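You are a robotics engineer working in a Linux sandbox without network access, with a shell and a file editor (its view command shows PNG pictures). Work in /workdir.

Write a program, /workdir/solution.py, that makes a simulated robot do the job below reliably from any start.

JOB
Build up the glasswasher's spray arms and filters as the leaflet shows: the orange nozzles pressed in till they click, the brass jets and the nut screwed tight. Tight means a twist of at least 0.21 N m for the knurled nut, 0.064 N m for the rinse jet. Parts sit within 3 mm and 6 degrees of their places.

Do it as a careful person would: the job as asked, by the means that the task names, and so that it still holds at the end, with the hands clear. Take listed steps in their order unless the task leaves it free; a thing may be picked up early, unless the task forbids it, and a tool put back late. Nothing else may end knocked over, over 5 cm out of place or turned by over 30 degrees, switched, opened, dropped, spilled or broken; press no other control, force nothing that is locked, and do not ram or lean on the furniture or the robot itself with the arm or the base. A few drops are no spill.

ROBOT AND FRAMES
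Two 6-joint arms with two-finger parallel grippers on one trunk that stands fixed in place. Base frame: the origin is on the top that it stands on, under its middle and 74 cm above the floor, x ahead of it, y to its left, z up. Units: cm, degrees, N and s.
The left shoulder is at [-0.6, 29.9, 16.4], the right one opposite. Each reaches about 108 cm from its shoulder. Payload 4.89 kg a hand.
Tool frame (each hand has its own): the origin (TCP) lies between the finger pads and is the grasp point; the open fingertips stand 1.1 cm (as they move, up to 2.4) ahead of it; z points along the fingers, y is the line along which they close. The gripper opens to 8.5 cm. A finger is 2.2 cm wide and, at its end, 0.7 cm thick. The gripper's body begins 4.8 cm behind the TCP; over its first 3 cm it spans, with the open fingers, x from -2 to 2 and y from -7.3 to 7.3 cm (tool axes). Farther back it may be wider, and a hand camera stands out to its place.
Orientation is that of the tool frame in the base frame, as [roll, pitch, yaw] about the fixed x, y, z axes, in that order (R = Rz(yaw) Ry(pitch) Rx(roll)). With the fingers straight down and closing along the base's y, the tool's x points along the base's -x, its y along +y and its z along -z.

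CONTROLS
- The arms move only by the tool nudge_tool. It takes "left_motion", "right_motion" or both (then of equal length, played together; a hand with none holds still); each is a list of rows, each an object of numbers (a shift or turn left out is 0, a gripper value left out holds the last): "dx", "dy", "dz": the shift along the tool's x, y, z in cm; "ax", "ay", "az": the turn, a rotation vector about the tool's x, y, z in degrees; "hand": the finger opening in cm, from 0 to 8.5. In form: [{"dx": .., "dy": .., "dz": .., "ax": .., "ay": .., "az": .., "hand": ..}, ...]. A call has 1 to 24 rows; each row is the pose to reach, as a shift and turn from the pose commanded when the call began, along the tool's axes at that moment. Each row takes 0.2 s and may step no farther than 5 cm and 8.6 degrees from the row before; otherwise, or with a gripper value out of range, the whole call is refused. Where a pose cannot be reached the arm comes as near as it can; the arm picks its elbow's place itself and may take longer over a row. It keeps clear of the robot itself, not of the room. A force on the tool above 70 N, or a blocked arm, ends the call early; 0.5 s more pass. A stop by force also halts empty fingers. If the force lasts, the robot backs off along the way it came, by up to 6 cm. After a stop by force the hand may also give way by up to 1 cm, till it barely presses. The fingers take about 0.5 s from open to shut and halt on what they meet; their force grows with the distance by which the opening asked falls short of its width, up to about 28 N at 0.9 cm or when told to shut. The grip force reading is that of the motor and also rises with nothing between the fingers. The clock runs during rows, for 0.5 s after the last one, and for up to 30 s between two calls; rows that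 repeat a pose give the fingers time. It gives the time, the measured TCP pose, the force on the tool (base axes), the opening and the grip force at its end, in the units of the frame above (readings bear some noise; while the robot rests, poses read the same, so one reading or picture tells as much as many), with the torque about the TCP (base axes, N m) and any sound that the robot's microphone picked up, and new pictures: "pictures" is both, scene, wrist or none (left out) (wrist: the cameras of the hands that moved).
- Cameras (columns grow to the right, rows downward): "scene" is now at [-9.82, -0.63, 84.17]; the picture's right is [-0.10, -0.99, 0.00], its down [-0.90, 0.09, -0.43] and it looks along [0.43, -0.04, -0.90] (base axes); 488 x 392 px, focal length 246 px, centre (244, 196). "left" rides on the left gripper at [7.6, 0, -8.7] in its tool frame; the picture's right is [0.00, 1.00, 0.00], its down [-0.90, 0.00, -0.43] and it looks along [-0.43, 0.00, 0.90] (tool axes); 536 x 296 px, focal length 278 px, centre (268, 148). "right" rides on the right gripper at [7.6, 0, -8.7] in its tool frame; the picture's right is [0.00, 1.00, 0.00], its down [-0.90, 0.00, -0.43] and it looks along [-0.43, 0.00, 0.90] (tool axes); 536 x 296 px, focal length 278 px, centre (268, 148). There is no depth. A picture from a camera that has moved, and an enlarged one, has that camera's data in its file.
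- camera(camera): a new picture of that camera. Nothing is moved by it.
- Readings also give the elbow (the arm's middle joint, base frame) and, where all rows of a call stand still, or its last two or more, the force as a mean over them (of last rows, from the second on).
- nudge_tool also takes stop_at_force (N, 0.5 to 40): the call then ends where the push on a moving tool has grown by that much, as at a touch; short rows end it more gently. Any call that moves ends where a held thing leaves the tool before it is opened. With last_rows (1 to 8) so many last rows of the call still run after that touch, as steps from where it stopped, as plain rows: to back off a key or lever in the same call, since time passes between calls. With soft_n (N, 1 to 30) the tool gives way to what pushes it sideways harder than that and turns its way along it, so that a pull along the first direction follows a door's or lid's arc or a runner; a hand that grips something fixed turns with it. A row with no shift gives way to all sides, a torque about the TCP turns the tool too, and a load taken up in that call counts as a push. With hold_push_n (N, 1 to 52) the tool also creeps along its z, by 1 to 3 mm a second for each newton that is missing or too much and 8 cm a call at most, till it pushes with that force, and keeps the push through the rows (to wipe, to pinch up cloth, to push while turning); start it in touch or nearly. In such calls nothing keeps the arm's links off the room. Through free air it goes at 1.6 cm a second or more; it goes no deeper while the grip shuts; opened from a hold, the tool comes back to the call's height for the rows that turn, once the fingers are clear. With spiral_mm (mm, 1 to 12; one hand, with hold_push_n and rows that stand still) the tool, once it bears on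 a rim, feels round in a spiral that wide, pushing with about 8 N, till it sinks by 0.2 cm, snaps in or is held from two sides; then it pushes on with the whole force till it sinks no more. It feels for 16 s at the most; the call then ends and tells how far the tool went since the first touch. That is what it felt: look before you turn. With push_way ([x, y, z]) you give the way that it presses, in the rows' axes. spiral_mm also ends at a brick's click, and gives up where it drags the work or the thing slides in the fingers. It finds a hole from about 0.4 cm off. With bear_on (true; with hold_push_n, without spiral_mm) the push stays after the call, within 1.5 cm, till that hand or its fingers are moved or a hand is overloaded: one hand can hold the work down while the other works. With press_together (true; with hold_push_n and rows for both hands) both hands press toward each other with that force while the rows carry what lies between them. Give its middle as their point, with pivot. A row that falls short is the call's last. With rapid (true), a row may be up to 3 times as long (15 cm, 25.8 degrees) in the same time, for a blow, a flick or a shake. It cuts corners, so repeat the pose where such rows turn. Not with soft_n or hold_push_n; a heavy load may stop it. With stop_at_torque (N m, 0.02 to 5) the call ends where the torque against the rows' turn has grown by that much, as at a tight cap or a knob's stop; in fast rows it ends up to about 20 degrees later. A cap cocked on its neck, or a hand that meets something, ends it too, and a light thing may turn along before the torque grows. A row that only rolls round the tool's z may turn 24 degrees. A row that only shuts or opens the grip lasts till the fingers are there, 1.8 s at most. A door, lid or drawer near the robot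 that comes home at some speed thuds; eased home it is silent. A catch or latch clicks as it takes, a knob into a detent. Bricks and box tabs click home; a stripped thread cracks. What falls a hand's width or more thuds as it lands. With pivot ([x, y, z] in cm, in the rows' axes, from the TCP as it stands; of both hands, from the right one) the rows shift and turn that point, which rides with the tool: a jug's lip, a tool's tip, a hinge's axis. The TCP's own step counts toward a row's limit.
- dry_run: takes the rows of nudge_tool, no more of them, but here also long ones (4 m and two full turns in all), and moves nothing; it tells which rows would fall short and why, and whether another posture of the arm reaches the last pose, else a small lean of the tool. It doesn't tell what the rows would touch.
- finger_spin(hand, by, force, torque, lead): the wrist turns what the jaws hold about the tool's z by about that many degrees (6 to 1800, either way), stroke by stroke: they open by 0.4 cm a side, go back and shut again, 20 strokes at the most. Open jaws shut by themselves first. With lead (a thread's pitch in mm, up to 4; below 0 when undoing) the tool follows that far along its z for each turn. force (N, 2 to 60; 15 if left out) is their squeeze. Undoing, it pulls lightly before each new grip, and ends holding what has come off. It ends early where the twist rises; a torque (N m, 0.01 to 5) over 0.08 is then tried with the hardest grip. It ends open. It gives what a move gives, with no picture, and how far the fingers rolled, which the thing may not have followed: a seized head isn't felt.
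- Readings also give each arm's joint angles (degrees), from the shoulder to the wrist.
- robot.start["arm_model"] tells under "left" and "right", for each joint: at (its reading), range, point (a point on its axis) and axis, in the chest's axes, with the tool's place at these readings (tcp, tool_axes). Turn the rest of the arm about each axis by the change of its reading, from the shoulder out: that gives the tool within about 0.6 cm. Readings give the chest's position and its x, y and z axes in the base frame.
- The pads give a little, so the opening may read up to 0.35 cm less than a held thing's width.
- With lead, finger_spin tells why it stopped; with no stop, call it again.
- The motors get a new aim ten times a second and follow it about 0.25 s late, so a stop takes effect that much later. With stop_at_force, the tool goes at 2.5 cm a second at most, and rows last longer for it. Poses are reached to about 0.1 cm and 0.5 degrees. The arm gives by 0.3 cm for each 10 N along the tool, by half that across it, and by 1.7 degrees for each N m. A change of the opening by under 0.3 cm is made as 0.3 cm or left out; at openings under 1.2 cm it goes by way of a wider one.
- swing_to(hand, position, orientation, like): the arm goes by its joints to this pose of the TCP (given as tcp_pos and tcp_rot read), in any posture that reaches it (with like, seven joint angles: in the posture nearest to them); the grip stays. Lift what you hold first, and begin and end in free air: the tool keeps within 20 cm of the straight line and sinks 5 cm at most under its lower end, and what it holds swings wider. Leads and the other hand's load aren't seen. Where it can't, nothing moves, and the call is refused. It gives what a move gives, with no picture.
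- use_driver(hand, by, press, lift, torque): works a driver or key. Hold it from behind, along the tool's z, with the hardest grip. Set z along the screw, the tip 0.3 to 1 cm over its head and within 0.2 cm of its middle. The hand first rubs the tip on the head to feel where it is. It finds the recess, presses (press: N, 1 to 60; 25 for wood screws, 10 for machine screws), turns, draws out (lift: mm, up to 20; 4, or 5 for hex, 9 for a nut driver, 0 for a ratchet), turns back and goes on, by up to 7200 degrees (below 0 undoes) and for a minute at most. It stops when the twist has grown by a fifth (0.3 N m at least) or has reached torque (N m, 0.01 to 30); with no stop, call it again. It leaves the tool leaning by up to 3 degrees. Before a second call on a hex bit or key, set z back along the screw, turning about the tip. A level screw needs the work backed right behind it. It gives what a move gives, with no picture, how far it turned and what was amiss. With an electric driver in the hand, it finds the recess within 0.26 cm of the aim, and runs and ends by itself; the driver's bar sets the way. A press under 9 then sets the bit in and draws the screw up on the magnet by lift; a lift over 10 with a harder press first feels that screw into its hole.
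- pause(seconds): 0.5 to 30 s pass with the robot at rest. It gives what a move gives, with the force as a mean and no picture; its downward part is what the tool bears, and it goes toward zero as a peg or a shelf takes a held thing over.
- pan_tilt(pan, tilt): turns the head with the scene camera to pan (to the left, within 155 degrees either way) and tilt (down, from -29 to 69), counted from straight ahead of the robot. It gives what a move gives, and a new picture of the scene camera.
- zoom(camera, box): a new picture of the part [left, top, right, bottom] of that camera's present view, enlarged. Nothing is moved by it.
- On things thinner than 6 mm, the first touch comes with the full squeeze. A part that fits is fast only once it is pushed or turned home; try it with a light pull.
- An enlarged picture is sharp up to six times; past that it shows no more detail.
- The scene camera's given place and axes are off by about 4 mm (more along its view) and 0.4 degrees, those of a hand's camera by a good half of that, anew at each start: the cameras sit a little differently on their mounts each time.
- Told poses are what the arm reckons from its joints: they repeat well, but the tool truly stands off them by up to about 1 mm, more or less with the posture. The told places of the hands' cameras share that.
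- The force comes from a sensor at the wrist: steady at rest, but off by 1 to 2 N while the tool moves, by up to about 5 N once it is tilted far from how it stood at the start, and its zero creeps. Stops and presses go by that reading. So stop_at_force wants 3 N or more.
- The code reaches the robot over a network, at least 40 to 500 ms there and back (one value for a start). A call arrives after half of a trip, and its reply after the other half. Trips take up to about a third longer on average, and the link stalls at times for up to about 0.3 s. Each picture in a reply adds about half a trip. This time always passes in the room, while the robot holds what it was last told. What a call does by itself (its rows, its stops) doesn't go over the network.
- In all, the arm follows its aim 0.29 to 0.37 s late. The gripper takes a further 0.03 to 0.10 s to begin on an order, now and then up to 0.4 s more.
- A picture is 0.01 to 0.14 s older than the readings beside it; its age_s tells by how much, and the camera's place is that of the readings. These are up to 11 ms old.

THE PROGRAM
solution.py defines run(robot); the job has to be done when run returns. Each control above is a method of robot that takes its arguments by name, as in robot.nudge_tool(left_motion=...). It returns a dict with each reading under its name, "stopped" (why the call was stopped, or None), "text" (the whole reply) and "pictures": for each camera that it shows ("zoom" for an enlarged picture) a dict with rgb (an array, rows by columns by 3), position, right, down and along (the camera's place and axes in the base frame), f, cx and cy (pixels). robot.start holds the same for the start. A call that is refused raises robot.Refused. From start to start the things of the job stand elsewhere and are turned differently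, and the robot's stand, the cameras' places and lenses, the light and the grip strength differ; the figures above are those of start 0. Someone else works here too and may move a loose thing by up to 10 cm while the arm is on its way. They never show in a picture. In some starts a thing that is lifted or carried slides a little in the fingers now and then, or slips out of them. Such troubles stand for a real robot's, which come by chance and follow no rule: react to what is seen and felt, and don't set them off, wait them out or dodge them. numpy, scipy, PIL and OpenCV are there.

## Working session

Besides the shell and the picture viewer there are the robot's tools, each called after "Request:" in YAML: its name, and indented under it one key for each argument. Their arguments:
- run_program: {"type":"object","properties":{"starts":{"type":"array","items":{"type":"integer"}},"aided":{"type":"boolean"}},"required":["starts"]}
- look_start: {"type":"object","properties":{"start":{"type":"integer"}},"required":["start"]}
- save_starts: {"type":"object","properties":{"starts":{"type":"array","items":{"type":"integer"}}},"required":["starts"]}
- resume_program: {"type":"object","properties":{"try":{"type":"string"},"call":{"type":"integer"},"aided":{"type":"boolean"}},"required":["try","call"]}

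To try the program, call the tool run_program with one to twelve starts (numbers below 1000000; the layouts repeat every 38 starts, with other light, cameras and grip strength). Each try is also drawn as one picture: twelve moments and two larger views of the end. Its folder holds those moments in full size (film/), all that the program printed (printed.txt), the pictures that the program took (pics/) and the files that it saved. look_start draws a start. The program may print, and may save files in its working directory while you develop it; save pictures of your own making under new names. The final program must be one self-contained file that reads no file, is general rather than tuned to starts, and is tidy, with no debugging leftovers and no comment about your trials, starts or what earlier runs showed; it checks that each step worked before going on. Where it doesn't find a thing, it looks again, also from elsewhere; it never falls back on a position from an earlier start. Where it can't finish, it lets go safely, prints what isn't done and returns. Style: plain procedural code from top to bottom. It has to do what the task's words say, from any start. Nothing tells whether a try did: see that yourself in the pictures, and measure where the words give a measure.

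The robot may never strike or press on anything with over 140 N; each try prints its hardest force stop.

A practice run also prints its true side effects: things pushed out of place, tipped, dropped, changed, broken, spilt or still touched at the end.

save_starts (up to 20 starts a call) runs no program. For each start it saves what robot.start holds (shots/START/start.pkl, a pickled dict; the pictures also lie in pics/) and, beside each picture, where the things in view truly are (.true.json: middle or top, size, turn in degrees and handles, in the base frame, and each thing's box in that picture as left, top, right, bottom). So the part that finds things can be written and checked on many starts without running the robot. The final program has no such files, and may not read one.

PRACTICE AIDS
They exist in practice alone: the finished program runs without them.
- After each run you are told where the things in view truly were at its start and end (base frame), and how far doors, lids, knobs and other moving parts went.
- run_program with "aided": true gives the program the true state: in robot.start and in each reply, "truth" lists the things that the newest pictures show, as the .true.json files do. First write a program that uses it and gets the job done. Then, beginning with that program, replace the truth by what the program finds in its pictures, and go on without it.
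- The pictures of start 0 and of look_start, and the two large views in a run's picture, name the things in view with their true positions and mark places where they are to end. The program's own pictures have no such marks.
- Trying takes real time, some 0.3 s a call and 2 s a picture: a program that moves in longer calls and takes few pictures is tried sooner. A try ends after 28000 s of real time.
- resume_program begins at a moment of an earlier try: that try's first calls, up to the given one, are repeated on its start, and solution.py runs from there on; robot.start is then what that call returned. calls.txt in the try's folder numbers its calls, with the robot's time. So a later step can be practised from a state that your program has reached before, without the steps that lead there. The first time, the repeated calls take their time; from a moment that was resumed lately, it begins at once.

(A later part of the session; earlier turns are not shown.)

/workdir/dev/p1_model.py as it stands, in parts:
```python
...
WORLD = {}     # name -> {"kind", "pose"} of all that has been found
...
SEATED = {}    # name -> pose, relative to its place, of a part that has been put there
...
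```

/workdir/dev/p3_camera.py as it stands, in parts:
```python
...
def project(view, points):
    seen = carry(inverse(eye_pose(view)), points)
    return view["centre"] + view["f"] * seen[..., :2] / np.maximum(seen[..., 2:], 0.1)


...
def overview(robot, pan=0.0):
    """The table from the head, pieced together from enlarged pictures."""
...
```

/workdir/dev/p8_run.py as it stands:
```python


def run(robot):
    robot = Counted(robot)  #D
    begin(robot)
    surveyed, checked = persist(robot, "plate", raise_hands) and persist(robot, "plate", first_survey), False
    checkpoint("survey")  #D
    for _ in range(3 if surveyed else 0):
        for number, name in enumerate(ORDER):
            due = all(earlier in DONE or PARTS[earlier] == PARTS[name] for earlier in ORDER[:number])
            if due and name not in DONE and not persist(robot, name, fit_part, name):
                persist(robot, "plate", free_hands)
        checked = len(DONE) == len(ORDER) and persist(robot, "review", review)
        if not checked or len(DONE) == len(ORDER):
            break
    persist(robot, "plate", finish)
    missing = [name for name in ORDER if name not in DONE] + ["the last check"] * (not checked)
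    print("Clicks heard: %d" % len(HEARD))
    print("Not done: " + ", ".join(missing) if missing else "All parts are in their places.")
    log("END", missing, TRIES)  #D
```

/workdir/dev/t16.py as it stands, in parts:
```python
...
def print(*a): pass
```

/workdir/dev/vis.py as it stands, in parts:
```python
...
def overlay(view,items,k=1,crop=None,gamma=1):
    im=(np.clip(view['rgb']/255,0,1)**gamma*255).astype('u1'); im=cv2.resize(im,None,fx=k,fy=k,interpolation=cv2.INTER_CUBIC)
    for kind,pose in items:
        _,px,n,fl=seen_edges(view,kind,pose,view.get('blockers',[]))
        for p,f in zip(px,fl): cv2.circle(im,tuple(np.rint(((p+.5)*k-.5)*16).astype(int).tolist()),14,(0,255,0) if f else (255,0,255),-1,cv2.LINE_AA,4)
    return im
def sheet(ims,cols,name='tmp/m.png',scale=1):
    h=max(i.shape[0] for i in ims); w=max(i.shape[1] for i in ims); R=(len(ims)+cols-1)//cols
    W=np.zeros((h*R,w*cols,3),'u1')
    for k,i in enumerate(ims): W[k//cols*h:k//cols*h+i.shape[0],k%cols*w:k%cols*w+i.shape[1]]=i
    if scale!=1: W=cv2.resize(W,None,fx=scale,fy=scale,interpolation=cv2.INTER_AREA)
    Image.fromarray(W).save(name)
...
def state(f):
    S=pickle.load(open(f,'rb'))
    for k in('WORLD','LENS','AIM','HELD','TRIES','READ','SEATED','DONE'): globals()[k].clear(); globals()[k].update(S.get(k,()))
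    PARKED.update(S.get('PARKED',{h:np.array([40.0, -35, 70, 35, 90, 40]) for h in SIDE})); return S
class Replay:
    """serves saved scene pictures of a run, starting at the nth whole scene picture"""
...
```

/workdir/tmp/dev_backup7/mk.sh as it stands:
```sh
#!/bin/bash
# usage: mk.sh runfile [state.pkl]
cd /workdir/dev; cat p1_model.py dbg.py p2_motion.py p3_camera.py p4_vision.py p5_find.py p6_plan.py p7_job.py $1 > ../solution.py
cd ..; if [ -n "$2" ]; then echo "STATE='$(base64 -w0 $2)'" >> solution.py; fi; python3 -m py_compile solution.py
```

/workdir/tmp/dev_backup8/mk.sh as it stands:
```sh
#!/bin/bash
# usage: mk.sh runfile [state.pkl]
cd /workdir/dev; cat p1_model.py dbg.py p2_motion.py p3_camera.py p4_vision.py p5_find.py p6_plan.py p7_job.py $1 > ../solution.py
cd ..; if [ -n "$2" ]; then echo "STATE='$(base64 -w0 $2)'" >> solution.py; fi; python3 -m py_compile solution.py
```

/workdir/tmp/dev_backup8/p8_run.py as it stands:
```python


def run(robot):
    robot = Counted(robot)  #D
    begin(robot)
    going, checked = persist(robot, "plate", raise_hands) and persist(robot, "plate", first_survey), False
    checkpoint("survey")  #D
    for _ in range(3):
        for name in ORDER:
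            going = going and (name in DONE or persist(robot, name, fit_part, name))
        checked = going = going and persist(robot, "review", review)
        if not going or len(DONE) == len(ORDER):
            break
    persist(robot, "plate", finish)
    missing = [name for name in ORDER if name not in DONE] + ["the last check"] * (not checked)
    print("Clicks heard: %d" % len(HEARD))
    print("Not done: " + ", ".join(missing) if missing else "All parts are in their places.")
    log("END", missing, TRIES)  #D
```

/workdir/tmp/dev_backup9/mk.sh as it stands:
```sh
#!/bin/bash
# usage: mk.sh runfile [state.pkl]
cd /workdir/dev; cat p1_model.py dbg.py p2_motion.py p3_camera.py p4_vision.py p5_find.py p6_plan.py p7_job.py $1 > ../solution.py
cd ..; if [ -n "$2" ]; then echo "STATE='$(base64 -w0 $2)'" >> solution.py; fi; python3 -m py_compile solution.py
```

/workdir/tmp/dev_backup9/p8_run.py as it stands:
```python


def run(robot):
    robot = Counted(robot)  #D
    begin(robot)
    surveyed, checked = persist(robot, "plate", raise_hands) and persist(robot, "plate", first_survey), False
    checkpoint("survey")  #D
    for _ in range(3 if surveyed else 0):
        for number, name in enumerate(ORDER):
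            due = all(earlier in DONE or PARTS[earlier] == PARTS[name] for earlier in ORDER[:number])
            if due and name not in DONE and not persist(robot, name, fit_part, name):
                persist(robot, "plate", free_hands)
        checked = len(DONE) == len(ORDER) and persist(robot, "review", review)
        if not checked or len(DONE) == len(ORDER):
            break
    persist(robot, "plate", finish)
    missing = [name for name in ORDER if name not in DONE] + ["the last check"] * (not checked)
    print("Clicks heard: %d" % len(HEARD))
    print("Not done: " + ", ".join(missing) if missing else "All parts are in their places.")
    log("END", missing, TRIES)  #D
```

```bash
cd /workdir; mkdir -p tmp/dev_backup10; cp dev/p*.py tmp/dev_backup10/; dev/mk.sh p8_run.py
```

```text
(no output)
```

View /workdir/tmp/m.png

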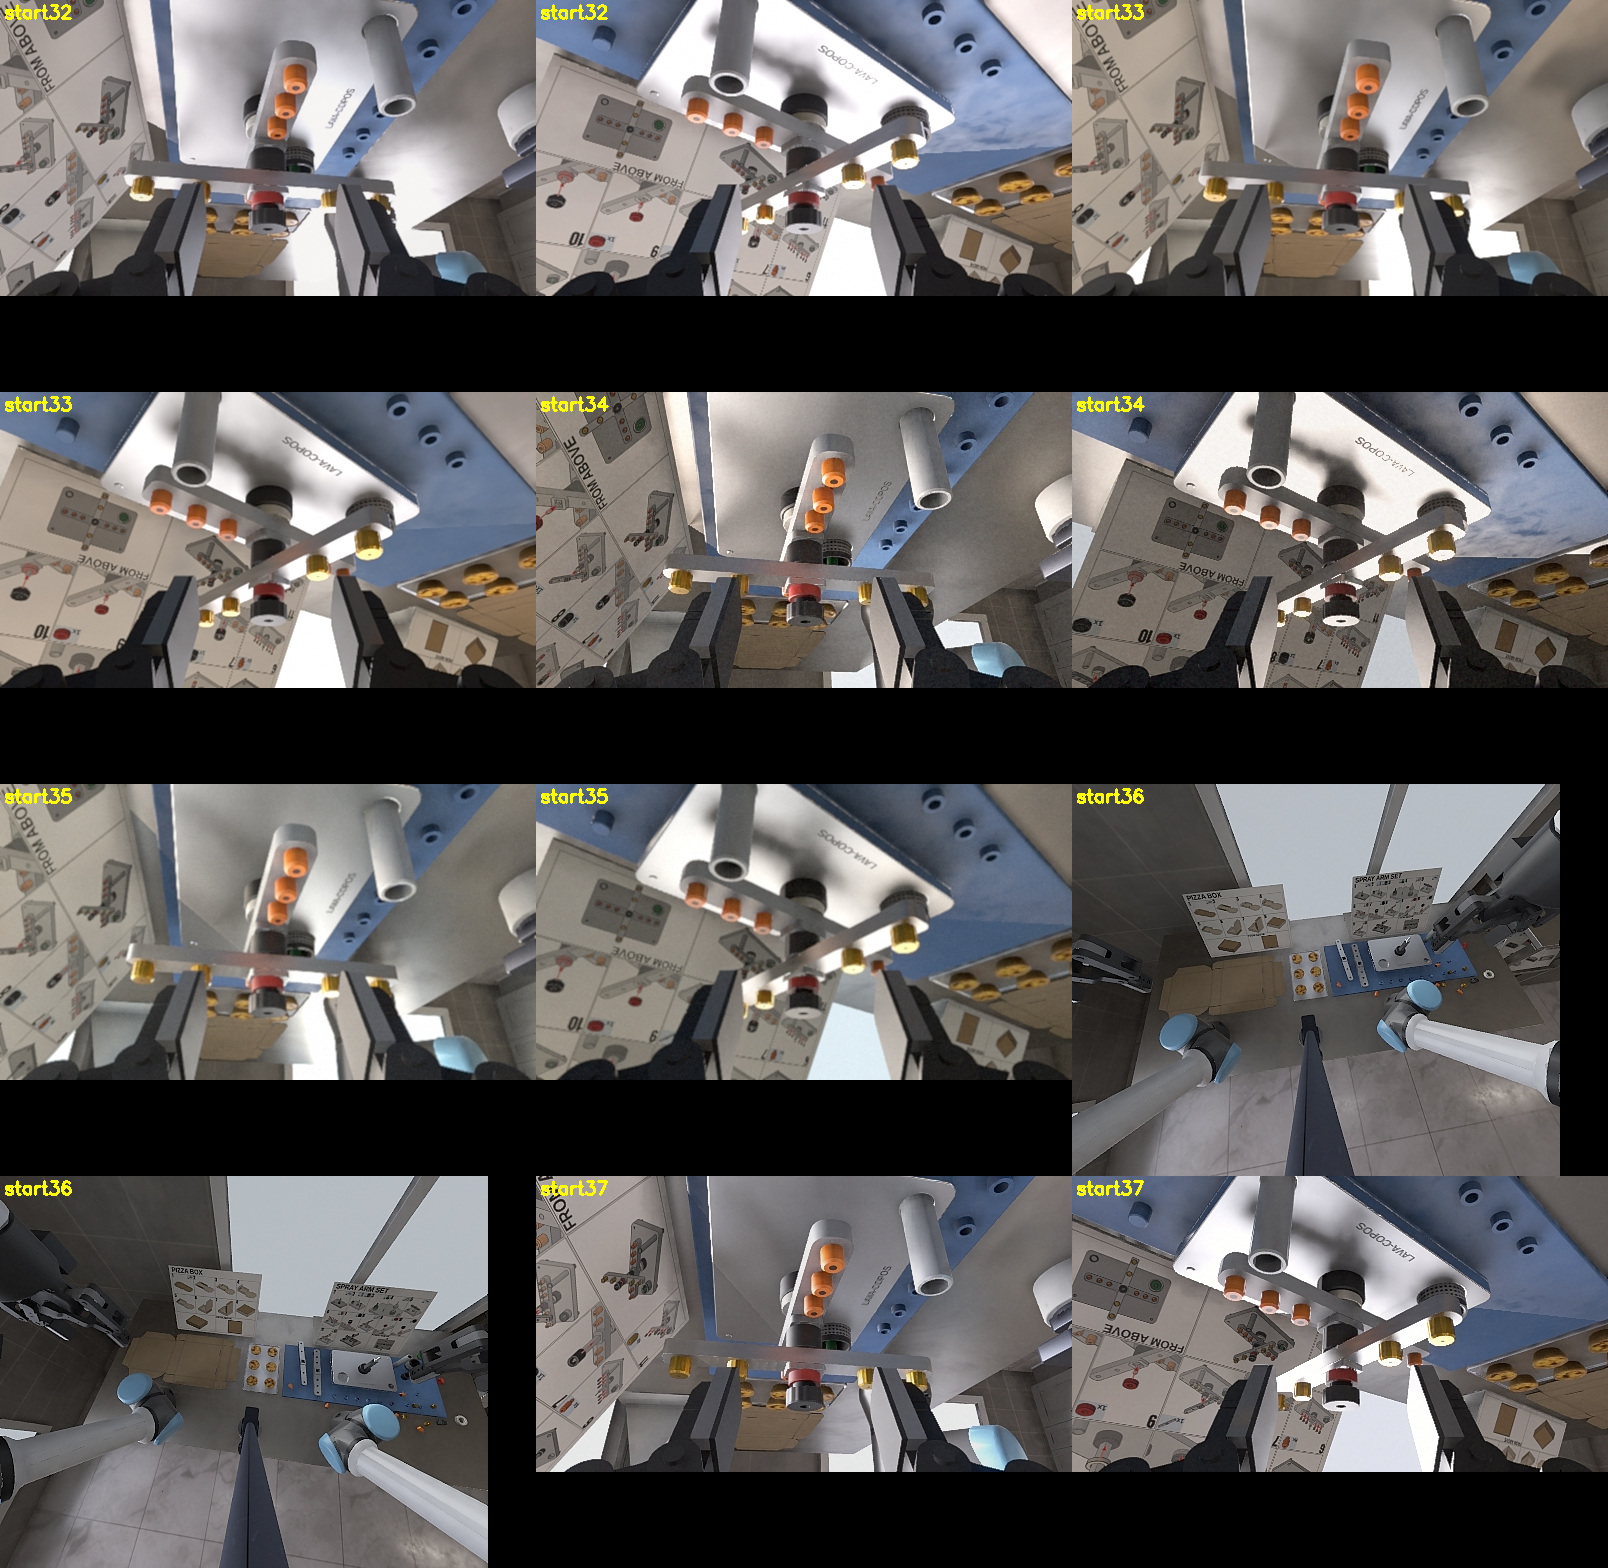

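Request:
run_program:
  starts: [74,112]
  aided: true

```text
start 74: the program ran to its end; ended at 3053 s after 1157 calls; force stops 0; side effects: none; picture: runs/058_start74/film.png
truly, at the start (base frame, cm): sump plate middle [33.3, -49.0, 8.9], turned -90.0 degrees; filter cup middle [39.9, -73.7, 3.1], turned 110.0 degrees; fine sieve middle [47.3, -81.7, 2.1], turned -35.0 degrees; overflow pipe middle [39.5, -66.8, 5.7], turned -90.0 degrees; bearing ring middle [16.3, -91.0, 0.5], turned 95.0 degrees; wash arm middle [30.5, -28.5, 2.4], turned 0.0 degrees; spacer sleeve middle [33.8, -70.0, 2.3], turned -4.0 degrees; rinse arm middle [34.6, -21.6, 2.2], turned -175.0 degrees; thrust washer middle [33.8, -86.3, 1.4], turned 179.0 degrees; knurled nut middle [14.0, -81.3, 1.5], turned -90.0 degrees; wash nozzle middle [24.4, -67.0, 2.0], turned -76.0 degrees; wash nozzle middle [14.4, -62.8, 0.8], turned 119.0 degrees; rinse jet middle [12.7, -75.8, 1.0], turned -129.0 degrees; rinse jet middle [19.7, -70.9, 2.2], turned -52.0 degrees; rinse jet middle [14.5, -66.4, 0.9], turned 92.0 degrees; rinse jet middle [20.5, -79.0, 2.2], turned 47.0 degrees
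truly, at the end (base frame, cm): sump plate middle [31.5, -53.1, 8.9], turned -73.0 degrees; filter cup middle [23.9, -45.4, 4.9], turned -175.0 degrees; fine sieve middle [23.9, -45.4, 5.5], turned 42.0 degrees; overflow pipe middle [28.5, -66.1, 7.5], turned -89.0 degrees; bearing ring middle [31.5, -53.1, 7.1], turned 172.0 degrees; wash arm middle [31.5, -53.1, 8.8], turned -76.0 degrees; spacer sleeve middle [31.5, -53.1, 11.1], turned 27.0 degrees; rinse arm middle [31.5, -53.1, 13.2], turned -163.0 degrees; thrust washer middle [31.5, -53.1, 14.7], turned 77.0 degrees; knurled nut middle [14.0, -81.3, 1.5], turned -90.0 degrees; wash nozzle middle [29.7, -45.7, 9.5], turned 145.0 degrees; wash nozzle middle [34.1, -63.5, 9.5], turned -28.0 degrees; wash nozzle middle [30.4, -48.7, 9.5], turned -73.0 degrees; wash nozzle middle [28.9, -42.8, 9.5], turned 86.0 degrees; wash nozzle middle [32.6, -57.5, 9.5], turned -67.0 degrees; wash nozzle middle [33.4, -60.5, 9.5], turned 176.0 degrees
wash nozzle 3: the fingers did not get round the wash nozzle
wash nozzle 4: the fingers did not get round the wash nozzle
wash nozzle 4: the fingers did not get round the wash nozzle
wash nozzle 4: no free way for the right arm
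wash nozzle 4: the right arm fell short
wash nozzle 4: the right arm fell short
knurled nut: the knurled nut is not where it was
knurled nut: the knurled nut is not where it was
knurled nut: the sump plate is not to be seen
knurled nut: the knurled nut is not where it was
knurled nut: the knurled nut is not where it was
knurled nut: the sump plate is not to be seen
knurled nut: the knurled nut is not where it was
knurled nut: the knurled nut is not where it was
knurled nut: the knurled nut is not where it was
knurled nut: the knurled nut is not where it was
knurled nut: the sump plate is not to be seen
knurled nut: the sump plate is not to be seen
Clicks heard: 6
Not done: knurled nut, rinse jet 1, rinse jet 2, rinse jet 3, rinse jet 4, the last check

start 112: the program ran to its end; ended at 2719 s after 1186 calls; force stops 0; side effects: none; picture: runs/058_start112/film.png
truly, at the start (base frame, cm): sump plate middle [33.3, -49.0, 8.9], turned -90.0 degrees; filter cup middle [39.9, -73.7, 3.1], turned 110.0 degrees; fine sieve middle [47.3, -81.7, 2.1], turned -35.0 degrees; overflow pipe middle [39.5, -66.8, 5.7], turned -90.0 degrees; bearing ring middle [16.4, -91.0, 0.5], turned 95.0 degrees; wash arm middle [30.5, -28.5, 2.4], turned 0.0 degrees; spacer sleeve middle [33.8, -70.0, 2.3], turned -4.0 degrees; rinse arm middle [34.6, -21.6, 2.2], turned -175.0 degrees; thrust washer middle [33.8, -86.3, 1.4], turned 179.0 degrees; knurled nut middle [14.1, -81.3, 1.5], turned -90.0 degrees; tart middle [38.4, -6.7, 1.4], turned 15.0 degrees; tart middle [38.4, 1.6, 1.4], turned -42.0 degrees; tart middle [30.0, -6.7, 1.4], turned -99.0 degrees; tart middle [30.0, 1.6, 1.4], turned -156.0 degrees; baking tray middle [30.0, -2.6, 0.4], turned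 90.0 degrees; tart middle [21.6, -6.7, 1.4], turned 147.0 degrees
truly, at the end (base frame, cm): sump plate middle [31.0, -53.1, 8.9], turned -72.0 degrees; filter cup middle [23.2, -45.5, 4.9], turned 170.0 degrees; fine sieve middle [23.3, -45.4, 5.5], turned 39.0 degrees; overflow pipe middle [28.2, -66.1, 7.5], turned -88.0 degrees; bearing ring middle [31.0, -53.1, 7.1], turned 173.0 degrees; wash arm middle [31.0, -53.1, 8.8], turned -72.0 degrees; spacer sleeve middle [31.0, -53.1, 11.1], turned 27.0 degrees; rinse arm middle [31.0, -53.1, 13.2], turned -160.0 degrees; thrust washer middle [31.0, -53.0, 14.7], turned 80.0 degrees; knurled nut middle [14.1, -81.3, 1.5], turned -90.0 degrees; wash nozzle middle [34.3, -63.3, 9.5], turned -10.0 degrees; wash nozzle middle [32.4, -57.4, 9.5], turned -24.0 degrees; wash nozzle middle [33.3, -60.3, 9.5], turned -155.0 degrees; wash nozzle middle [27.8, -42.9, 9.5], turned 103.0 degrees; wash nozzle middle [28.8, -45.9, 9.6], turned -49.0 degrees; wash nozzle middle [29.7, -48.8, 9.5], turned -24.0 degrees
wash nozzle 3: the fingers did not get round the wash nozzle
wash nozzle 4: the wash nozzle slipped from the fingers
wash nozzle 5: the fingers did not get round the wash nozzle
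wash nozzle 5: the fingers did not get round the wash nozzle
wash nozzle 5: the wash nozzle slipped from the fingers
knurled nut: the knurled nut is not where it was
knurled nut: the knurled nut is not where it was
knurled nut: the sump plate is not to be seen
knurled nut: the sump plate is not to be seen
knurled nut: the sump plate is not to be seen
knurled nut: the sump plate is not to be seen
knurled nut: the sump plate is not to be seen
knurled nut: the sump plate is not to be seen
knurled nut: the sump plate is not to be seen
knurled nut: the sump plate is not to be seen
knurled nut: the sump plate is not to be seen
knurled nut: the sump plate is not to be seen
Clicks heard: 6
Not done: knurled nut, rinse jet 1, rinse jet 2, rinse jet 3, rinse jet 4, the last check
```

```bash
cd /workdir; grep -vE "^\[[0-9]+\] +(hold|refit|again|at |shut|line up|set down)" runs/058_start112/log.txt | cut -c1-230 | sed -n 1,200p
```

```text
[17] rough board [30.11, -49.08, 0.0, -0.0, 0.0, 0.75]
[22] board [30.28, -49.07, 0.0, -0.0, 0.0, 0.34] (1536, 1716, 3)
[80] calibrated left 5 [0.24, 0.02, 0.13, 0.27, -0.16, 0.2] [33.4, -48.98, 1.21, -0.0, 0.0, 0.12] [0.88, 0.86, 0.84, 0.8, 0.89]
[121] calibrated right 6 [-0.01, -0.13, -0.06, -0.02, -0.08, -0.08] [33.42, -49.05, 1.18, -0.01, 0.0, -0.05] [0.89, 0.92, 0.91, 0.87, 0.87, 0.9]
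[121] survey {'overflow pipe': [39.6, -66.8, 5.7, 0.0, 0.86], 'filter cup': [40.1, -73.7, 3.1, 0.0, 0.94], 'fine sieve': [47.4, -81.6, 2.1, 0.0, 0.91], 'bearing ring': [16.5, -91.1, 0.5, 0.0, 0.97], 'wash arm': [30.5, -28.5, 2.4, 
[121] == CHECKPOINT 57 survey
[163] located overflow pipe [39.57, -66.84, 5.7] 0.0 0.88
[163] PLAN overflow pipe right final lean 0.0 slant 10.0 10.0 spare 1.2 cost 0.32 width 2.4
[206] in place? overflow pipe [0.0, -0.02, 0.01, 0.14, -0.17, 0.0] 0.85
[206] == CHECKPOINT 82 overflow pipe
[215] located filter cup [39.95, -73.75, 3.1] 0.0 0.91
[215] PLAN filter cup right final lean 0.0 slant 20.0 20.0 spare 1.2 cost 2.29 width 4.8
[266] in place? filter cup [-0.08, 0.02, 0.01, 0.24, 0.39, -0.0] 0.96
[266] == CHECKPOINT 107 filter cup
[277] located fine sieve [47.4, -81.75, 2.1] 0.0 0.91
[277] PLAN fine sieve right final lean 0.0 slant 20.0 20.0 spare 1.2 cost 3.82 width 1.3
[327] in place? fine sieve [-0.02, -0.07, 0.01, 0.07, -0.04, -0.0] 0.72
[327] == CHECKPOINT 132 fine sieve
[340] located bearing ring [16.38, -91.08, 0.5] 0.0 0.87
[340] PLAN bearing ring right final lean 0.0 slant 30.0 30.0 spare 1.2 cost 3.72 width 4.2
[400] in place? bearing ring [0.01, -0.01, 0.0, -0.01, -0.03, -0.0] 0.89
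[400] == CHECKPOINT 159 bearing ring
[412] located wash arm [30.6, -28.55, 2.4] 0.0 0.99
[412] PLAN wash arm right final lean 0.0 slant 30.0 30.0 spare 1.2 cost 3.07 width 3.0
[470] in place? wash arm [-0.0, 0.02, -0.0, 0.02, -0.04, -0.35] 0.87
[470] == CHECKPOINT 185 wash arm
[482] located wash nozzle 1 [24.52, -67.05, 2.0] 90.0 0.9
[482] PLAN wash nozzle 1 right [29.93, -81.78, 2.0] lean 90.0 slant 15.0 15.0 spare 1.2 cost 11.51 width 1.6
[526] located wash nozzle 1 [29.91, -81.51, 2.0] 90.0 0.89
[526] PLAN wash nozzle 1 right [30.0, -81.55, 2.1] lean 0.0 slant 30.0 60.0 spare 1.2 cost 3.73 width 1.6
[577] located wash nozzle 1 [29.9, -81.56, 2.35] 0.0 0.92
[577] PLAN wash nozzle 1 right final lean 0.0 slant 0.0 0.0 spare 1.2 cost 1.22 width 1.6
[633]    send right 10 None {} |  ['heard: snap']
[633]   worked 0.89:0 0.81:0 0.69:1 0.54:3 0.43:3 0.32:4 0.26:6 -0.10:2 snap
[640] in place? wash nozzle 1 [-0.02, -0.03, 0.0, 0.02, -0.01, 0.0] 0.93
[640] == CHECKPOINT 252 wash nozzle 1
[652] located wash nozzle 2 [9.87, -72.54, 0.8] 90.0 0.92
[652] PLAN wash nozzle 2 right [28.55, -92.29, 0.8] lean 90.0 slant 0.0 0.0 spare 1.2 cost 9.83 width 1.6
[695] located wash nozzle 2 [28.17, -92.16, 0.8] 90.0 0.92
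[695] PLAN wash nozzle 2 right [28.5, -92.05, 0.9] lean 0.0 slant 40.0 50.0 spare 1.2 cost 3.55 width 1.6
[745] located wash nozzle 2 [28.46, -92.05, 1.15] 0.0 0.94
[745] PLAN wash nozzle 2 right final lean 0.0 slant 0.0 0.0 spare 1.2 cost 1.58 width 1.6
[810]    send right 10 None {} |  ['heard: snap']
[810]   worked 0.89:0 0.75:2 0.64:1 0.55:3 0.40:3 0.29:6 0.10:3 -0.10:3 snap
[816] in place? wash nozzle 2 [-0.07, -0.02, 0.01, 0.01, -0.09, 0.0] 0.92
[816] == CHECKPOINT 321 wash nozzle 2
[827] located wash nozzle 3 [14.93, -33.34, 0.8] 90.0 0.94
[827] PLAN wash nozzle 3 right [31.66, -29.24, 2.0] lean 90.0 slant 42.0 42.0 spare 0.6 cost 33.07 width 1.9
[846]    send right 12 None {'stop_at_force': 5} |  ["right hand out of reach, approached as far as the arm can: row 9 (row 9: the arm would meet the robot's body; short by 0.3 cm and 0.0 degrees)"]
[846]   short by [-0.05, 0.04, -0.73, -0.01, 0.28, -0.06] [-0.6, 0.9, 0.6]
[846] SETBACK wash nozzle 3 the fingers did not get round the wash nozzle 
[853] resync right [0.16, -0.25, -0.04, -0.3, -0.1, 0.1]
[854] survey plate [0.01, 0.02, -0.0, 0.0, 0.0, 0.19] 0.84
[854] survey {'spacer sleeve': [33.9, -70.0, 2.3, 0.85], 'rinse arm': [34.8, -21.7, 2.2, 0.9], 'thrust washer': [34.3, -86.9, 0.8, 0.84], 'knurled nut': [0.1, -99.8, 1.4, 0.77], 'wash nozzle 3': [21.4, -16.4, 2.0, 0.9], 'wash nozz
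[901] resync left [0.1, -0.25, 0.13, 0.3, 0.2, 0.1]
[906] located wash nozzle 3 [21.41, -16.37, 2.0] 90.0 0.92
[906] PLAN wash nozzle 3 left [19.6, -17.27, 2.0] lean 90.0 slant 0.0 0.0 spare 1.2 cost 8.55 width 1.6
[960] located wash nozzle 3 [19.85, -17.04, 2.0] 90.0 0.9
[960] PLAN wash nozzle 3 left [21.0, -17.05, 2.1] lean 0.0 slant 40.0 50.0 spare 1.2 cost 4.45 width 1.6
[1024] located wash nozzle 3 [20.99, -17.14, 2.35] 0.0 0.84
[1024] PLAN wash nozzle 3 right final lean 0.0 slant 0.0 0.0 spare 1.2 cost 2.43 width 1.6
[1087]    send right 10 None {} |  ['heard: snap']
[1087]   worked 0.92:-0 0.83:-0 0.68:0 0.56:0 0.44:2 0.29:2 0.25:3 0.14:5 -0.16:2 snap
[1093] in place? wash nozzle 3 [0.05, -0.06, 0.01, 0.21, 0.34, -0.0] 0.95
[1093] == CHECKPOINT 427 wash nozzle 3
[1108] located wash nozzle 4 [14.45, -62.9, 0.8] 90.0 0.91
[1108] PLAN wash nozzle 4 right [29.87, -77.26, 2.0] lean 90.0 slant 15.0 15.0 spare 0.6 cost 15.07 width 1.6
[1165] located wash nozzle 4 [30.36, -77.45, 2.0] 90.0 0.91
[1165] PLAN wash nozzle 4 right [30.0, -77.05, 2.1] lean 0.0 slant 30.0 60.0 spare 1.2 cost 3.78 width 1.6
[1217] located wash nozzle 4 [29.89, -77.06, 2.35] 0.0 0.92
[1217] PLAN wash nozzle 4 right final lean 0.0 slant 0.0 0.0 spare 1.2 cost 1.57 width 1.6
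[1243]    send right 14 None {} | stopped in row 8 (right hand): the held thing left the tool; the commanded pose is now the ['stopped in row 8 (right hand): the held thing left the tool; the commanded pose is now the measured one
[1243] SETBACK wash nozzle 4 the wash nozzle slipped from the fingers 
[1253] survey plate [0.06, 0.08, -0.0, 0.0, 0.0, 0.11] 0.84
[1253] survey {'spacer sleeve': [33.9, -70.0, 2.3, 0.86], 'rinse arm': [34.9, -21.7, 2.2, 0.92], 'thrust washer': [34.3, -86.8, 0.9, 0.84], 'knurled nut': [26.1, -37.6, 6.0, 0.71], 'wash nozzle 4': None, 'wash nozzle 5': [37.9, -5
[1306] located wash nozzle 4 [37.75, -50.94, 5.74] 0.0 0.88
[1306] PLAN wash nozzle 4 right final lean 0.0 slant 0.0 0.0 spare 1.2 cost 1.91 width 1.6
[1373]    send right 10 None {} |  ['heard: snap']
[1373]   worked 0.92:-1 0.77:0 0.67:-1 0.51:1 0.46:3 0.30:3 0.19:6 -0.09:3 snap
[1379] in place? wash nozzle 4 [-0.09, -0.0, 0.02, 0.48, -0.65, -0.0] 0.9
[1379] == CHECKPOINT 535 wash nozzle 4
[1391] located wash nozzle 5 [14.92, -33.31, 0.8] 90.0 0.95
[1391] PLAN wash nozzle 5 right [30.11, -29.27, 2.0] lean 90.0 slant 42.0 42.0 spare 0.6 cost 36.04 width 1.9
[1409]    send right 11 None {'stop_at_force': 5} |  ["right hand out of reach, approached as far as the arm can: row 9 (row 9: the arm would meet the robot's body; short by 0.4 cm and 0.0 degrees)"]
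[1409]   short by [-0.05, -0.01, -0.71, 0.04, -0.02, 0.01] [-0.5, 1.2, 0.4]
[1409] SETBACK wash nozzle 5 the fingers did not get round the wash nozzle 
[1418] survey plate [-0.03, 0.02, -0.0, 0.0, 0.0, 0.26] 0.83
[1418] survey {'spacer sleeve': [33.9, -70.0, 2.3, 0.85], 'rinse arm': [34.9, -21.7, 2.2, 0.91], 'thrust washer': [34.3, -86.8, 0.9, 0.84], 'knurled nut': [-8.0, -95.4, 1.2, 0.77], 'wash nozzle 5': [14.9, -33.3, 0.8, 0.86], 'wash 
[1470] located wash nozzle 5 [14.92, -33.33, 0.8] 90.0 0.86
[1470] PLAN wash nozzle 5 right [28.6, -15.77, 2.0] lean 90.0 slant 30.0 30.0 spare 1.2 cost 29.46 width 2.28
[1483]    send right 12 None {'stop_at_force': 5} |  ["right hand out of reach, approached as far as the arm can: row 8 (row 8: the arm would meet the robot's body; short by 0.5 cm and 0.0 degrees)"]
[1483]   short by [-0.01, 0.07, -1.1, 0.12, 0.1, 0.04] [-0.7, -0.3, -0.4]
[1483] SETBACK wash nozzle 5 the fingers did not get round the wash nozzle 
[1495] survey plate [-0.03, 0.02, -0.0, 0.0, 0.0, 0.26] 0.83
[1495] survey {'spacer sleeve': [33.9, -70.0, 2.3, 0.85], 'rinse arm': [34.9, -21.7, 2.2, 0.92], 'thrust washer': [34.3, -86.8, 0.9, 0.83], 'knurled nut': [-8.5, -95.2, 0.9, 0.72], 'wash nozzle 5': [14.9, -33.4, 0.8, 0.86], 'wash 
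[1546] located wash nozzle 5 [14.94, -33.33, 0.8] 90.0 0.92
[1546] PLAN wash nozzle 5 right [18.23, -16.94, 2.0] lean 90.0 slant 53.0 53.0 spare 1.2 cost 23.04 width 2.34
[1571]    send right 15 None {} | stopped in row 9 (right hand): the held thing left the tool; the commanded pose is now the ['stopped in row 9 (right hand): the held thing left the tool; the commanded pose is now the measured one
[1571] SETBACK wash nozzle 5 the wash nozzle slipped from the fingers 
[1580] survey plate [-0.03, 0.02, -0.0, 0.0, 0.0, 0.26] 0.84
[1580] survey {'spacer sleeve': [33.9, -70.0, 2.3, 0.86], 'rinse arm': [34.9, -21.7, 2.2, 0.92], 'thrust washer': [34.3, -86.8, 0.9, 0.84], 'knurled nut': [26.1, -37.6, 6.0, 0.7], 'wash nozzle 5': [22.4, -25.1, 2.3, 0.82], 'wash n
[1633] located wash nozzle 5 [22.62, -25.2, 2.35] 180.0 0.78
[1633] PLAN wash nozzle 5 right [30.16, -15.71, 2.51] lean 115.0 slant 40.0 25.0 spare 1.2 cost 4.69 width 1.6
[1694] located wash nozzle 5 [30.69, -15.61, 2.0] 90.0 0.86
[1694] PLAN wash nozzle 5 right [21.0, -17.05, 2.1] lean 0.0 slant 30.0 60.0 spare 1.2 cost 5.78 width 1.6
[1752] located wash nozzle 5 [20.97, -17.1, 2.35] 0.0 0.86
[1752] PLAN wash nozzle 5 right final lean 0.0 slant 10.0 10.0 spare 1.2 cost 2.54 width 1.6
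[1823]    send right 10 None {} |  ['heard: snap']
[1823]   worked 0.91:-0 0.79:0 0.64:0 0.50:1 0.37:2 0.29:4 0.15:3 0.03:6 -0.02:6 -0.36:3 snap
[1829] in place? wash nozzle 5 [-0.01, 0.16, 0.0, -0.01, 0.4, -0.0] 0.97
[1829] == CHECKPOINT 711 wash nozzle 5
[1829] hunch
[1852] resync left [-0.03, -0.29, -0.02, 0.0, 0.0, 0.0]
[1856] located wash nozzle 6 [23.87, -22.53, 2.28] 101.53 0.14
[1856] hunch
[1874] located wash nozzle 6 [22.78, -24.26, 0.14] 86.12 0.0
[2004] located wash nozzle 6 [10.64, -55.99, 0.8] 90.0 0.89
[2020] located wash nozzle 6 [10.66, -55.98, 0.8] 90.0 0.94
[2020] PLAN wash nozzle 6 right [30.0, -77.05, 2.1] lean 0.0 slant 60.0 30.0 spare 1.2 cost 5.78 width 1.6
[2069] located wash nozzle 6 [30.05, -77.09, 2.35] 0.0 0.92
[2069] PLAN wash nozzle 6 right final lean 0.0 slant 0.0 0.0 spare 1.2 cost 1.55 width 1.6
[2142]    send right 10 None {} |  ['heard: snap']
[2142]   worked 0.88:0 0.74:-0 0.54:1 0.46:1 0.31:0 0.16:2 0.05:3 -0.05:3 -0.20:6 -0.27:6 -0.52:4 snap
[2148] in place? wash nozzle 6 [-0.14, 0.31, 0.02, -0.34, -1.0, -0.0] 0.89
[2148] == CHECKPOINT 824 wash nozzle 6
[2158] located spacer sleeve [33.87, -70.07, 2.3] 0.0 0.86
[2158] PLAN spacer sleeve right final lean 0.0 slant 0.0 0.0 spare 1.2 cost 0.96 width 3.29
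[2209] in place? spacer sleeve [0.03, 0.02, 0.01, -0.05, -0.21, 0.0] 0.79
[2209] == CHECKPOINT 849 spacer sleeve
[2220] located rinse arm [34.72, -21.62, 2.2] 0.0 0.93
[2220] PLAN rinse arm right final lean 0.0 slant 0.0 0.0 spare 1.2 cost 1.49 width 2.4
[2270] in place? rinse arm [0.0, -0.0, 0.0, 0.04, -0.0, 0.06] 0.94
[2270] == CHECKPOINT 874 rinse arm
[2280] located thrust washer [33.85, -86.38, 1.4] 90.0 0.88
[2280] PLAN thrust washer right [30.13, -92.53, 1.4] lean 90.0 slant 0.0 0.0 spare 1.2 cost 6.92 width 1.0
[2333] located thrust washer [30.07, -92.07, 1.4] 90.0 0.93
[2333] PLAN thrust washer right [30.0, -92.05, 0.0] lean 0.0 slant 30.0 60.0 spare 1.2 cost 3.86 width 2.8
[2385] located thrust washer [29.94, -92.06, 0.5] 0.0 0.91
[2385] PLAN thrust washer right final lean 0.0 slant 0.0 0.0 spare 1.2 cost 1.14 width 2.8
[2436] in place? thrust washer [0.02, 0.03, -0.01, 0.17, 0.3, 0.0] 0.83
[2436] == CHECKPOINT 937 thrust washer
[2448] located knurled nut [29.31, -39.02, 5.44] 93.62 0.32
[2448] SETBACK knurled nut the knurled nut is not where it was 
[2467] survey plate [0.04, 0.06, -0.0, 0.0, 0.0, 0.14] 0.87
[2467] survey {'knurled nut': [-8.8, -95.7, 1.4, 0.79], 'rinse jet 1': [19.9, -70.9, 2.1, 0.97], 'rinse jet 2': [20.7, -79.1, 2.1, 0.96], 'rinse jet 3': [14.5, -66.5, 1.0, 0.85], 'rinse jet 4': [12.8, -75.5, 1.0, 0.89]}
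[2502]    send right 22 None {} |  ['the right upper arm leant on something, up to 22 N']
[2504]    send right 3 None {} |  ['the right upper arm leant on something, up to 18 N']
[2509]    send right 19 None {} |  ['the right upper arm leant on something, up to 12 N']
[2509] located knurled nut [-11.41, -94.88, -0.15] 106.1 0.28
[2509] SETBACK knurled nut the knurled nut is not where it was 
[2520]    send right 10 None {'stop_at_force': 15} |  ['the right upper arm leant on something, up to 12 N']
[2525]    send right 22 None {} |  ['the right upper arm leant on something, up to 10 N']
[2534] survey plate [-0.22, 0.1, -0.0, -0.0, -0.0, 0.04] 0.31
[2534] SETBACK knurled nut the sump plate is not to be seen 
[2554] survey plate [1.18, -1.03, 0.0, -0.0, 0.0, 0.13] 0.41
[2554] SETBACK knurled nut the sump plate is not to be seen 
[2573] survey plate [1.18, -1.03, 0.0, -0.0, 0.0, 0.16] 0.41
[2573] SETBACK knurled nut the sump plate is not to be seen 
[2592] survey plate [0.57, -0.29, 0.0, 0.0, 0.0, 0.05] 0.27
[2592] SETBACK knurled nut the sump plate is not to be seen 
[2611] survey plate [1.18, -1.03, 0.0, -0.0, 0.0, 0.15] 0.41
[2611] SETBACK knurled nut the sump plate is not to be seen 
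[2630] survey plate [1.17, -1.02, 0.0, -0.0, 0.0, 0.16] 0.41
[2630] SETBACK knurled nut the sump plate is not to be seen 
[2649] survey plate [-0.21, 0.16, -0.0, -0.0, -0.0, 0.02] 0.3
[2649] SETBACK knurled nut the sump plate is not to be seen 
[2669] survey plate [1.18, -1.03, 0.0, -0.0, 0.0, 0.16] 0.4
[2669] SETBACK knurled nut the sump plate is not to be seen 
[2688] survey plate [1.17, -1.03, 0.0, -0.0, 0.0, 0.17] 0.41
[2688] SETBACK knurled nut the sump plate is not to be seen 
[2707] survey plate [0.57, -0.25, 0.0, -0.0, 0.0, 0.16] 0.27
[2707] SETBACK knurled nut the sump plate is not to be seen 
[2707] END ['knurled nut', 'rinse jet 1', 'rinse jet 2', 'rinse jet 3', 'rinse jet 4', 'the last check'] {'wash nozzle 3': 1, 'wash nozzle 4': 1, 'wash nozzle 5': 3, 'knurled nut': 12}
```

```bash
cd /workdir; grep -E "SETBACK|send|PLAN|located knurled|survey \{|CHECK" runs/058_start74/log.txt | cut -c1-250 | awk -F'[][]' '$2>780' | grep -v snap | head -70; grep -h "leant" runs/0[2-5]*/log.txt | wc -l;  grep -l "leant" runs/*/log.txt
```

```text
[802] PLAN wash nozzle 2 left final lean 0.0 slant 10.0 10.0 spare 1.2 cost 2.04 width 1.6
[871] == CHECKPOINT 322 wash nozzle 2
[882] PLAN wash nozzle 3 right [30.23, -29.05, 2.0] lean 90.0 slant 52.0 52.0 spare 0.6 cost 26.46 width 2.55
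[904] SETBACK wash nozzle 3 the fingers did not get round the wash nozzle 
[913] survey {'spacer sleeve': [33.7, -70.0, 2.3, 0.8], 'rinse arm': [34.8, -21.7, 2.2, 0.91], 'thrust washer': [33.9, -86.2, 1.2, 0.78], 'knurled nut': [-10.2, -95.7, 1.3, 0.87], 'wash nozzle 3': [9.8, -72.5, 0.8, 0.93], 'wash nozzle 4': [14.9, -33.
[970] PLAN wash nozzle 3 right [28.42, -81.7, 2.0] lean 90.0 slant 0.0 0.0 spare 1.2 cost 10.45 width 1.6
[1016] PLAN wash nozzle 3 right [28.5, -81.46, 2.1] lean 0.0 slant 40.0 50.0 spare 1.2 cost 4.22 width 1.6
[1067] PLAN wash nozzle 3 right final lean 0.0 slant 0.0 0.0 spare 1.2 cost 1.38 width 1.6
[1137] == CHECKPOINT 421 wash nozzle 3
[1150] PLAN wash nozzle 4 right [30.11, -29.19, 2.0] lean 90.0 slant 42.0 42.0 spare 0.6 cost 33.15 width 1.9
[1170]    send right 12 None {'stop_at_force': 5} |  ["right hand out of reach, approached as far as the arm can: row 11 (row 11: the arm would meet the robot's body; short by 0.5 cm and 0.0 degrees)"]
[1170] SETBACK wash nozzle 4 the fingers did not get round the wash nozzle 
[1179] survey {'spacer sleeve': [33.8, -70.0, 2.3, 0.83], 'rinse arm': [34.6, -21.6, 2.2, 0.91], 'thrust washer': [33.9, -86.2, 1.2, 0.77], 'knurled nut': [-9.4, -96.3, 1.3, 0.79], 'wash nozzle 4': [14.9, -33.2, 0.8, 0.91], 'wash nozzle 5': [24.2, -6
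[1231] PLAN wash nozzle 4 right [21.16, -17.15, 2.0] lean 90.0 slant 30.0 30.0 spare 1.2 cost 29.71 width 2.28
[1245]    send right 11 None {'stop_at_force': 5} |  ["right hand out of reach, approached as far as the arm can: row 8 (row 8: the arm would meet the robot's body; short by 0.4 cm and 0.0 degrees)"]
[1245] SETBACK wash nozzle 4 the fingers did not get round the wash nozzle 
[1258] survey {'spacer sleeve': [-9.8, -94.9, 1.7, 0.86], 'rinse arm': [34.8, -21.7, 2.2, 0.91], 'thrust washer': [33.8, -86.2, 1.2, 0.77], 'knurled nut': [33.9, -70.3, 2.7, 0.87], 'wash nozzle 4': [14.9, -33.2, 0.8, 0.91], 'wash nozzle 5': [24.2, -6
[1309] PLAN wash nozzle 4 right [39.14, -78.26, 2.0] lean 90.0 slant 68.0 68.0 spare 0.6 cost 35.44 width 2.09
[1314] SETBACK wash nozzle 4 no free way for the right arm 
[1338] survey {'spacer sleeve': [33.7, -70.0, 2.3, 0.81], 'rinse arm': [34.8, -21.7, 2.2, 0.91], 'thrust washer': [33.8, -86.2, 1.2, 0.77], 'knurled nut': [-9.5, -96.4, 1.1, 0.78], 'wash nozzle 5': [24.2, -67.1, 2.0, 0.89], 'wash nozzle 6': None, 'ri
[1389] PLAN wash nozzle 4 right [24.1, -17.19, 2.0] lean 90.0 slant 46.0 46.0 spare 1.2 cost 24.0 width 2.29
[1412]    send right 8 None {'stop_at_force': 18} |  ["right hand out of reach, approached as far as the arm can: row 4 (row 4: the arm would meet the robot's body; short by 0.4 cm and 0.0 degrees)"]
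[1413]    send right 19 None {} |  ["right hand out of reach, approached as far as the arm can: row 1 (row 1: the arm would meet the robot's body; short by 0.7 cm and 0.0 degrees)"]
[1413] SETBACK wash nozzle 4 the right arm fell short 
[1414]    send right 8 None {'stop_at_force': 18} |  ["right hand out of reach, approached as far as the arm can: row 1 (row 1: the arm would meet the robot's body; short by 0.4 cm and 0.0 degrees)"]
[1417]    send right 19 None {} |  ["right hand out of reach, approached as far as the arm can: row 1 (row 1: the arm would meet the robot's body; short by 0.7 cm and 0.0 degrees)"]
[1417] SETBACK wash nozzle 4 the right arm fell short 
[1418]    send right 8 None {'stop_at_force': 18} |  ["right hand out of reach, approached as far as the arm can: row 1 (row 1: the arm would meet the robot's body; short by 0.4 cm and 0.0 degrees)"]
[1451] survey {'spacer sleeve': [33.7, -70.0, 2.3, 0.83], 'rinse arm': [34.8, -21.7, 2.2, 0.91], 'thrust washer': [33.8, -86.2, 1.2, 0.77], 'knurled nut': [-2.3, -99.8, 1.4, 0.78], 'wash nozzle 4': [26.7, -16.7, 2.0, 0.92], 'wash nozzle 5': [24.2, -6
[1509] PLAN wash nozzle 4 left [18.0, -16.96, 2.1] lean 0.0 slant 40.0 50.0 spare 1.2 cost 5.38 width 1.6
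[1565] PLAN wash nozzle 4 left final lean 0.0 slant 0.0 0.0 spare 1.2 cost 1.4 width 1.6
[1636] == CHECKPOINT 600 wash nozzle 4
[1659] PLAN wash nozzle 5 right [29.93, -80.2, 2.0] lean 90.0 slant 15.0 15.0 spare 1.2 cost 11.78 width 1.6
[1704] PLAN wash nozzle 5 right [30.0, -79.96, 2.1] lean 0.0 slant 30.0 60.0 spare 1.2 cost 3.71 width 1.6
[1755] PLAN wash nozzle 5 right final lean 0.0 slant 0.0 0.0 spare 1.2 cost 1.06 width 1.6
[1825] == CHECKPOINT 673 wash nozzle 5
[2034] PLAN wash nozzle 6 right [30.0, -79.96, 2.1] lean 0.0 slant 60.0 30.0 spare 1.2 cost 5.97 width 1.6
[2082] PLAN wash nozzle 6 right final lean 0.0 slant 0.0 0.0 spare 1.2 cost 1.55 width 1.6
[2160] == CHECKPOINT 788 wash nozzle 6
[2170] PLAN spacer sleeve right final lean 0.0 slant 0.0 0.0 spare 1.2 cost 0.97 width 3.29
[2224] == CHECKPOINT 813 spacer sleeve
[2235] PLAN rinse arm right final lean 0.0 slant 0.0 0.0 spare 1.2 cost 1.49 width 2.4
[2285] == CHECKPOINT 838 rinse arm
[2296] PLAN thrust washer right [30.12, -92.45, 1.4] lean 90.0 slant 0.0 0.0 spare 1.2 cost 6.92 width 1.0
[2350] PLAN thrust washer right [30.0, -91.96, 0.0] lean 0.0 slant 30.0 60.0 spare 1.2 cost 3.86 width 2.8
[2400] PLAN thrust washer right final lean 0.0 slant 0.0 0.0 spare 1.2 cost 1.14 width 2.8
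[2452] == CHECKPOINT 901 thrust washer
[2461]    send right 21 None {} |  ['the right upper arm leant on something, up to 18 N']
[2466]    send right 16 None {} |  ['the right upper arm leant on something, up to 13 N']
[2466] located knurled nut [-2.02, -99.49, 1.08] 104.55 0.14
[2466] SETBACK knurled nut the knurled nut is not where it was 
[2477]    send right 10 None {'stop_at_force': 15} |  ['the right upper arm leant on something, up to 8 N']
[2483]    send right 22 None {} |  ['the right upper arm leant on something, up to 7 N']
[2492] survey {'knurled nut': [-9.9, -95.7, 1.3, 0.83], 'rinse jet 1': [19.7, -70.9, 2.1, 0.94], 'rinse jet 2': [20.4, -79.0, 2.1, 0.94], 'rinse jet 3': [12.6, -75.8, 1.0, 0.87], 'rinse jet 4': [14.1, -66.3, 1.0, 0.78]}
[2535]    send right 4 None {} |  ['the right upper arm leant on something, up to 15 N']
[2540]    send right 16 None {} |  ['the right upper arm leant on something, up to 10 N']
[2540] located knurled nut [-11.52, -94.97, -0.25] 106.06 0.29
[2540] SETBACK knurled nut the knurled nut is not where it was 
[2551]    send right 10 None {'stop_at_force': 15} |  ['the right upper arm leant on something, up to 6 N']
[2557]    send right 22 None {} |  ['the right upper arm leant on something, up to 6 N']
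[2566] SETBACK knurled nut the sump plate is not to be seen 
[2586] survey {'knurled nut': [7.4, -93.2, 1.6, 0.65], 'rinse jet 1': [20.4, -79.0, 2.1, 0.93], 'rinse jet 2': [18.9, -69.3, 5.4, 0.58], 'rinse jet 3': [12.5, -75.4, 1.0, 0.86], 'rinse jet 4': [19.7, -70.9, 2.1, 0.94]}
[2635] located knurled nut [7.8, -92.65, 1.56] 90.0 0.14
[2635] SETBACK knurled nut the knurled nut is not where it was 
[2657] survey {'knurled nut': [7.5, -94.9, 1.6, 0.63], 'rinse jet 1': [19.7, -70.9, 2.1, 0.94], 'rinse jet 2': [20.4, -79.0, 2.1, 0.93], 'rinse jet 3': [12.5, -75.4, 1.0, 0.88], 'rinse jet 4': [14.1, -66.4, 1.0, 0.75]}
[2704] located knurled nut [8.22, -94.74, 1.56] 90.0 0.13
[2704] SETBACK knurled nut the knurled nut is not where it was 
[2727] SETBACK knurled nut the sump plate is not to be seen 
[2747] survey {'knurled nut': [8.0, -97.1, 1.6, 0.63], 'rinse jet 1': [20.4, -79.0, 2.1, 0.94], 'rinse jet 2': [12.5, -75.4, 1.0, 0.88], 'rinse jet 3': [19.7, -70.9, 2.1, 0.94], 'rinse jet 4': [14.1, -66.4, 1.0, 0.75]}
[2798] located knurled nut [7.73, -97.79, 1.36] 147.89 0.14
33
runs/023_start16/log.txt
runs/030_start0/log.txt
runs/030_start11/log.txt
runs/030_start16/log.txt
runs/030_start18/log.txt
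runs/030_start3/log.txt
runs/058_start112/log.txt
runs/058_start74/log.txt
```

```bash
cd /workdir; cat tmp/x4.py; ls runs/058_start112/pics/*scene.png; ls runs/058_start112 | head -50
```

```text
__name__='x'
exec(open('tmp/h.py').read())
D=loadp('runs/057_start74/survey.pkl'); state(glob.glob('runs/057_start74/state_*')[0]); v=D['view']
im=overlay(v,[(t['kind'],t['pose']) for t in WORLD.values()],gamma=.7); sheet([im],1,scale=.6)
runs/058_start112/pics/000_scene.png
runs/058_start112/pics/008_scene.png
runs/058_start112/pics/010_scene.png
runs/058_start112/pics/1010_scene.png
runs/058_start112/pics/1041_scene.png
runs/058_start112/pics/1062_scene.png
runs/058_start112/pics/1083_scene.png
runs/058_start112/pics/1104_scene.png
runs/058_start112/pics/1125_scene.png
runs/058_start112/pics/1146_scene.png
runs/058_start112/pics/1167_scene.png
runs/058_start112/pics/1188_scene.png
runs/058_start112/pics/1209_scene.png
runs/058_start112/pics/1230_scene.png
runs/058_start112/pics/379_scene.png
runs/058_start112/pics/533_scene.png
runs/058_start112/pics/602_scene.png
runs/058_start112/pics/637_scene.png
runs/058_start112/pics/674_scene.png
calls.txt
film
film.png
fit_1337.pkl
fit_2096.pkl
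fit_2533.pkl
fit_2553.pkl
fit_2572.pkl
fit_2591.pkl
fit_2611.pkl
fit_2630.pkl
fit_2649.pkl
fit_2668.pkl
fit_2687.pkl
fit_2707.pkl
loc_1856.pkl
loc_1873.pkl
loc_2447.pkl
loc_2509.pkl
log.txt
pics
printed.txt
solution.py
state_107.pkl
state_132.pkl
state_159.pkl
state_185.pkl
state_252.pkl
state_321.pkl
state_427.pkl
state_535.pkl
state_57.pkl
state_711.pkl
state_82.pkl
state_824.pkl
state_849.pkl
state_874.pkl
state_937.pkl
```

```bash
cd /workdir; cat > tmp/x5.py <<'EOF'
__name__='x'
exec(open('tmp/h.py').read())
def mos(run,nth):
    global park; p=park; park=lambda *a:None
    global note; n=note; note=lambda r:r
    v=overview(Replay(run,nth)); park=p; note=n; return v
import sys
if len(sys.argv)<2:
  state('runs/058_start112/state_937.pkl'); v=mos('058_start112',7); print(v['rgb'].shape)
  im=overlay(v,[(t['kind'],t['pose']) for n,t in WORLD.items() if n not in SEATED],gamma=.7)
  for p in ((14,-81.3,1.5),(-8.8,-95.7,1.4)): cv2.circle(im,tuple(project(v,np.array(p)).astype(int).tolist()),40,(255,0,0),2)
  sheet([im[500:1400,600:]],1,scale=1)
EOF
python tmp/x5.py
```

```text
(1542, 1710, 3)
```

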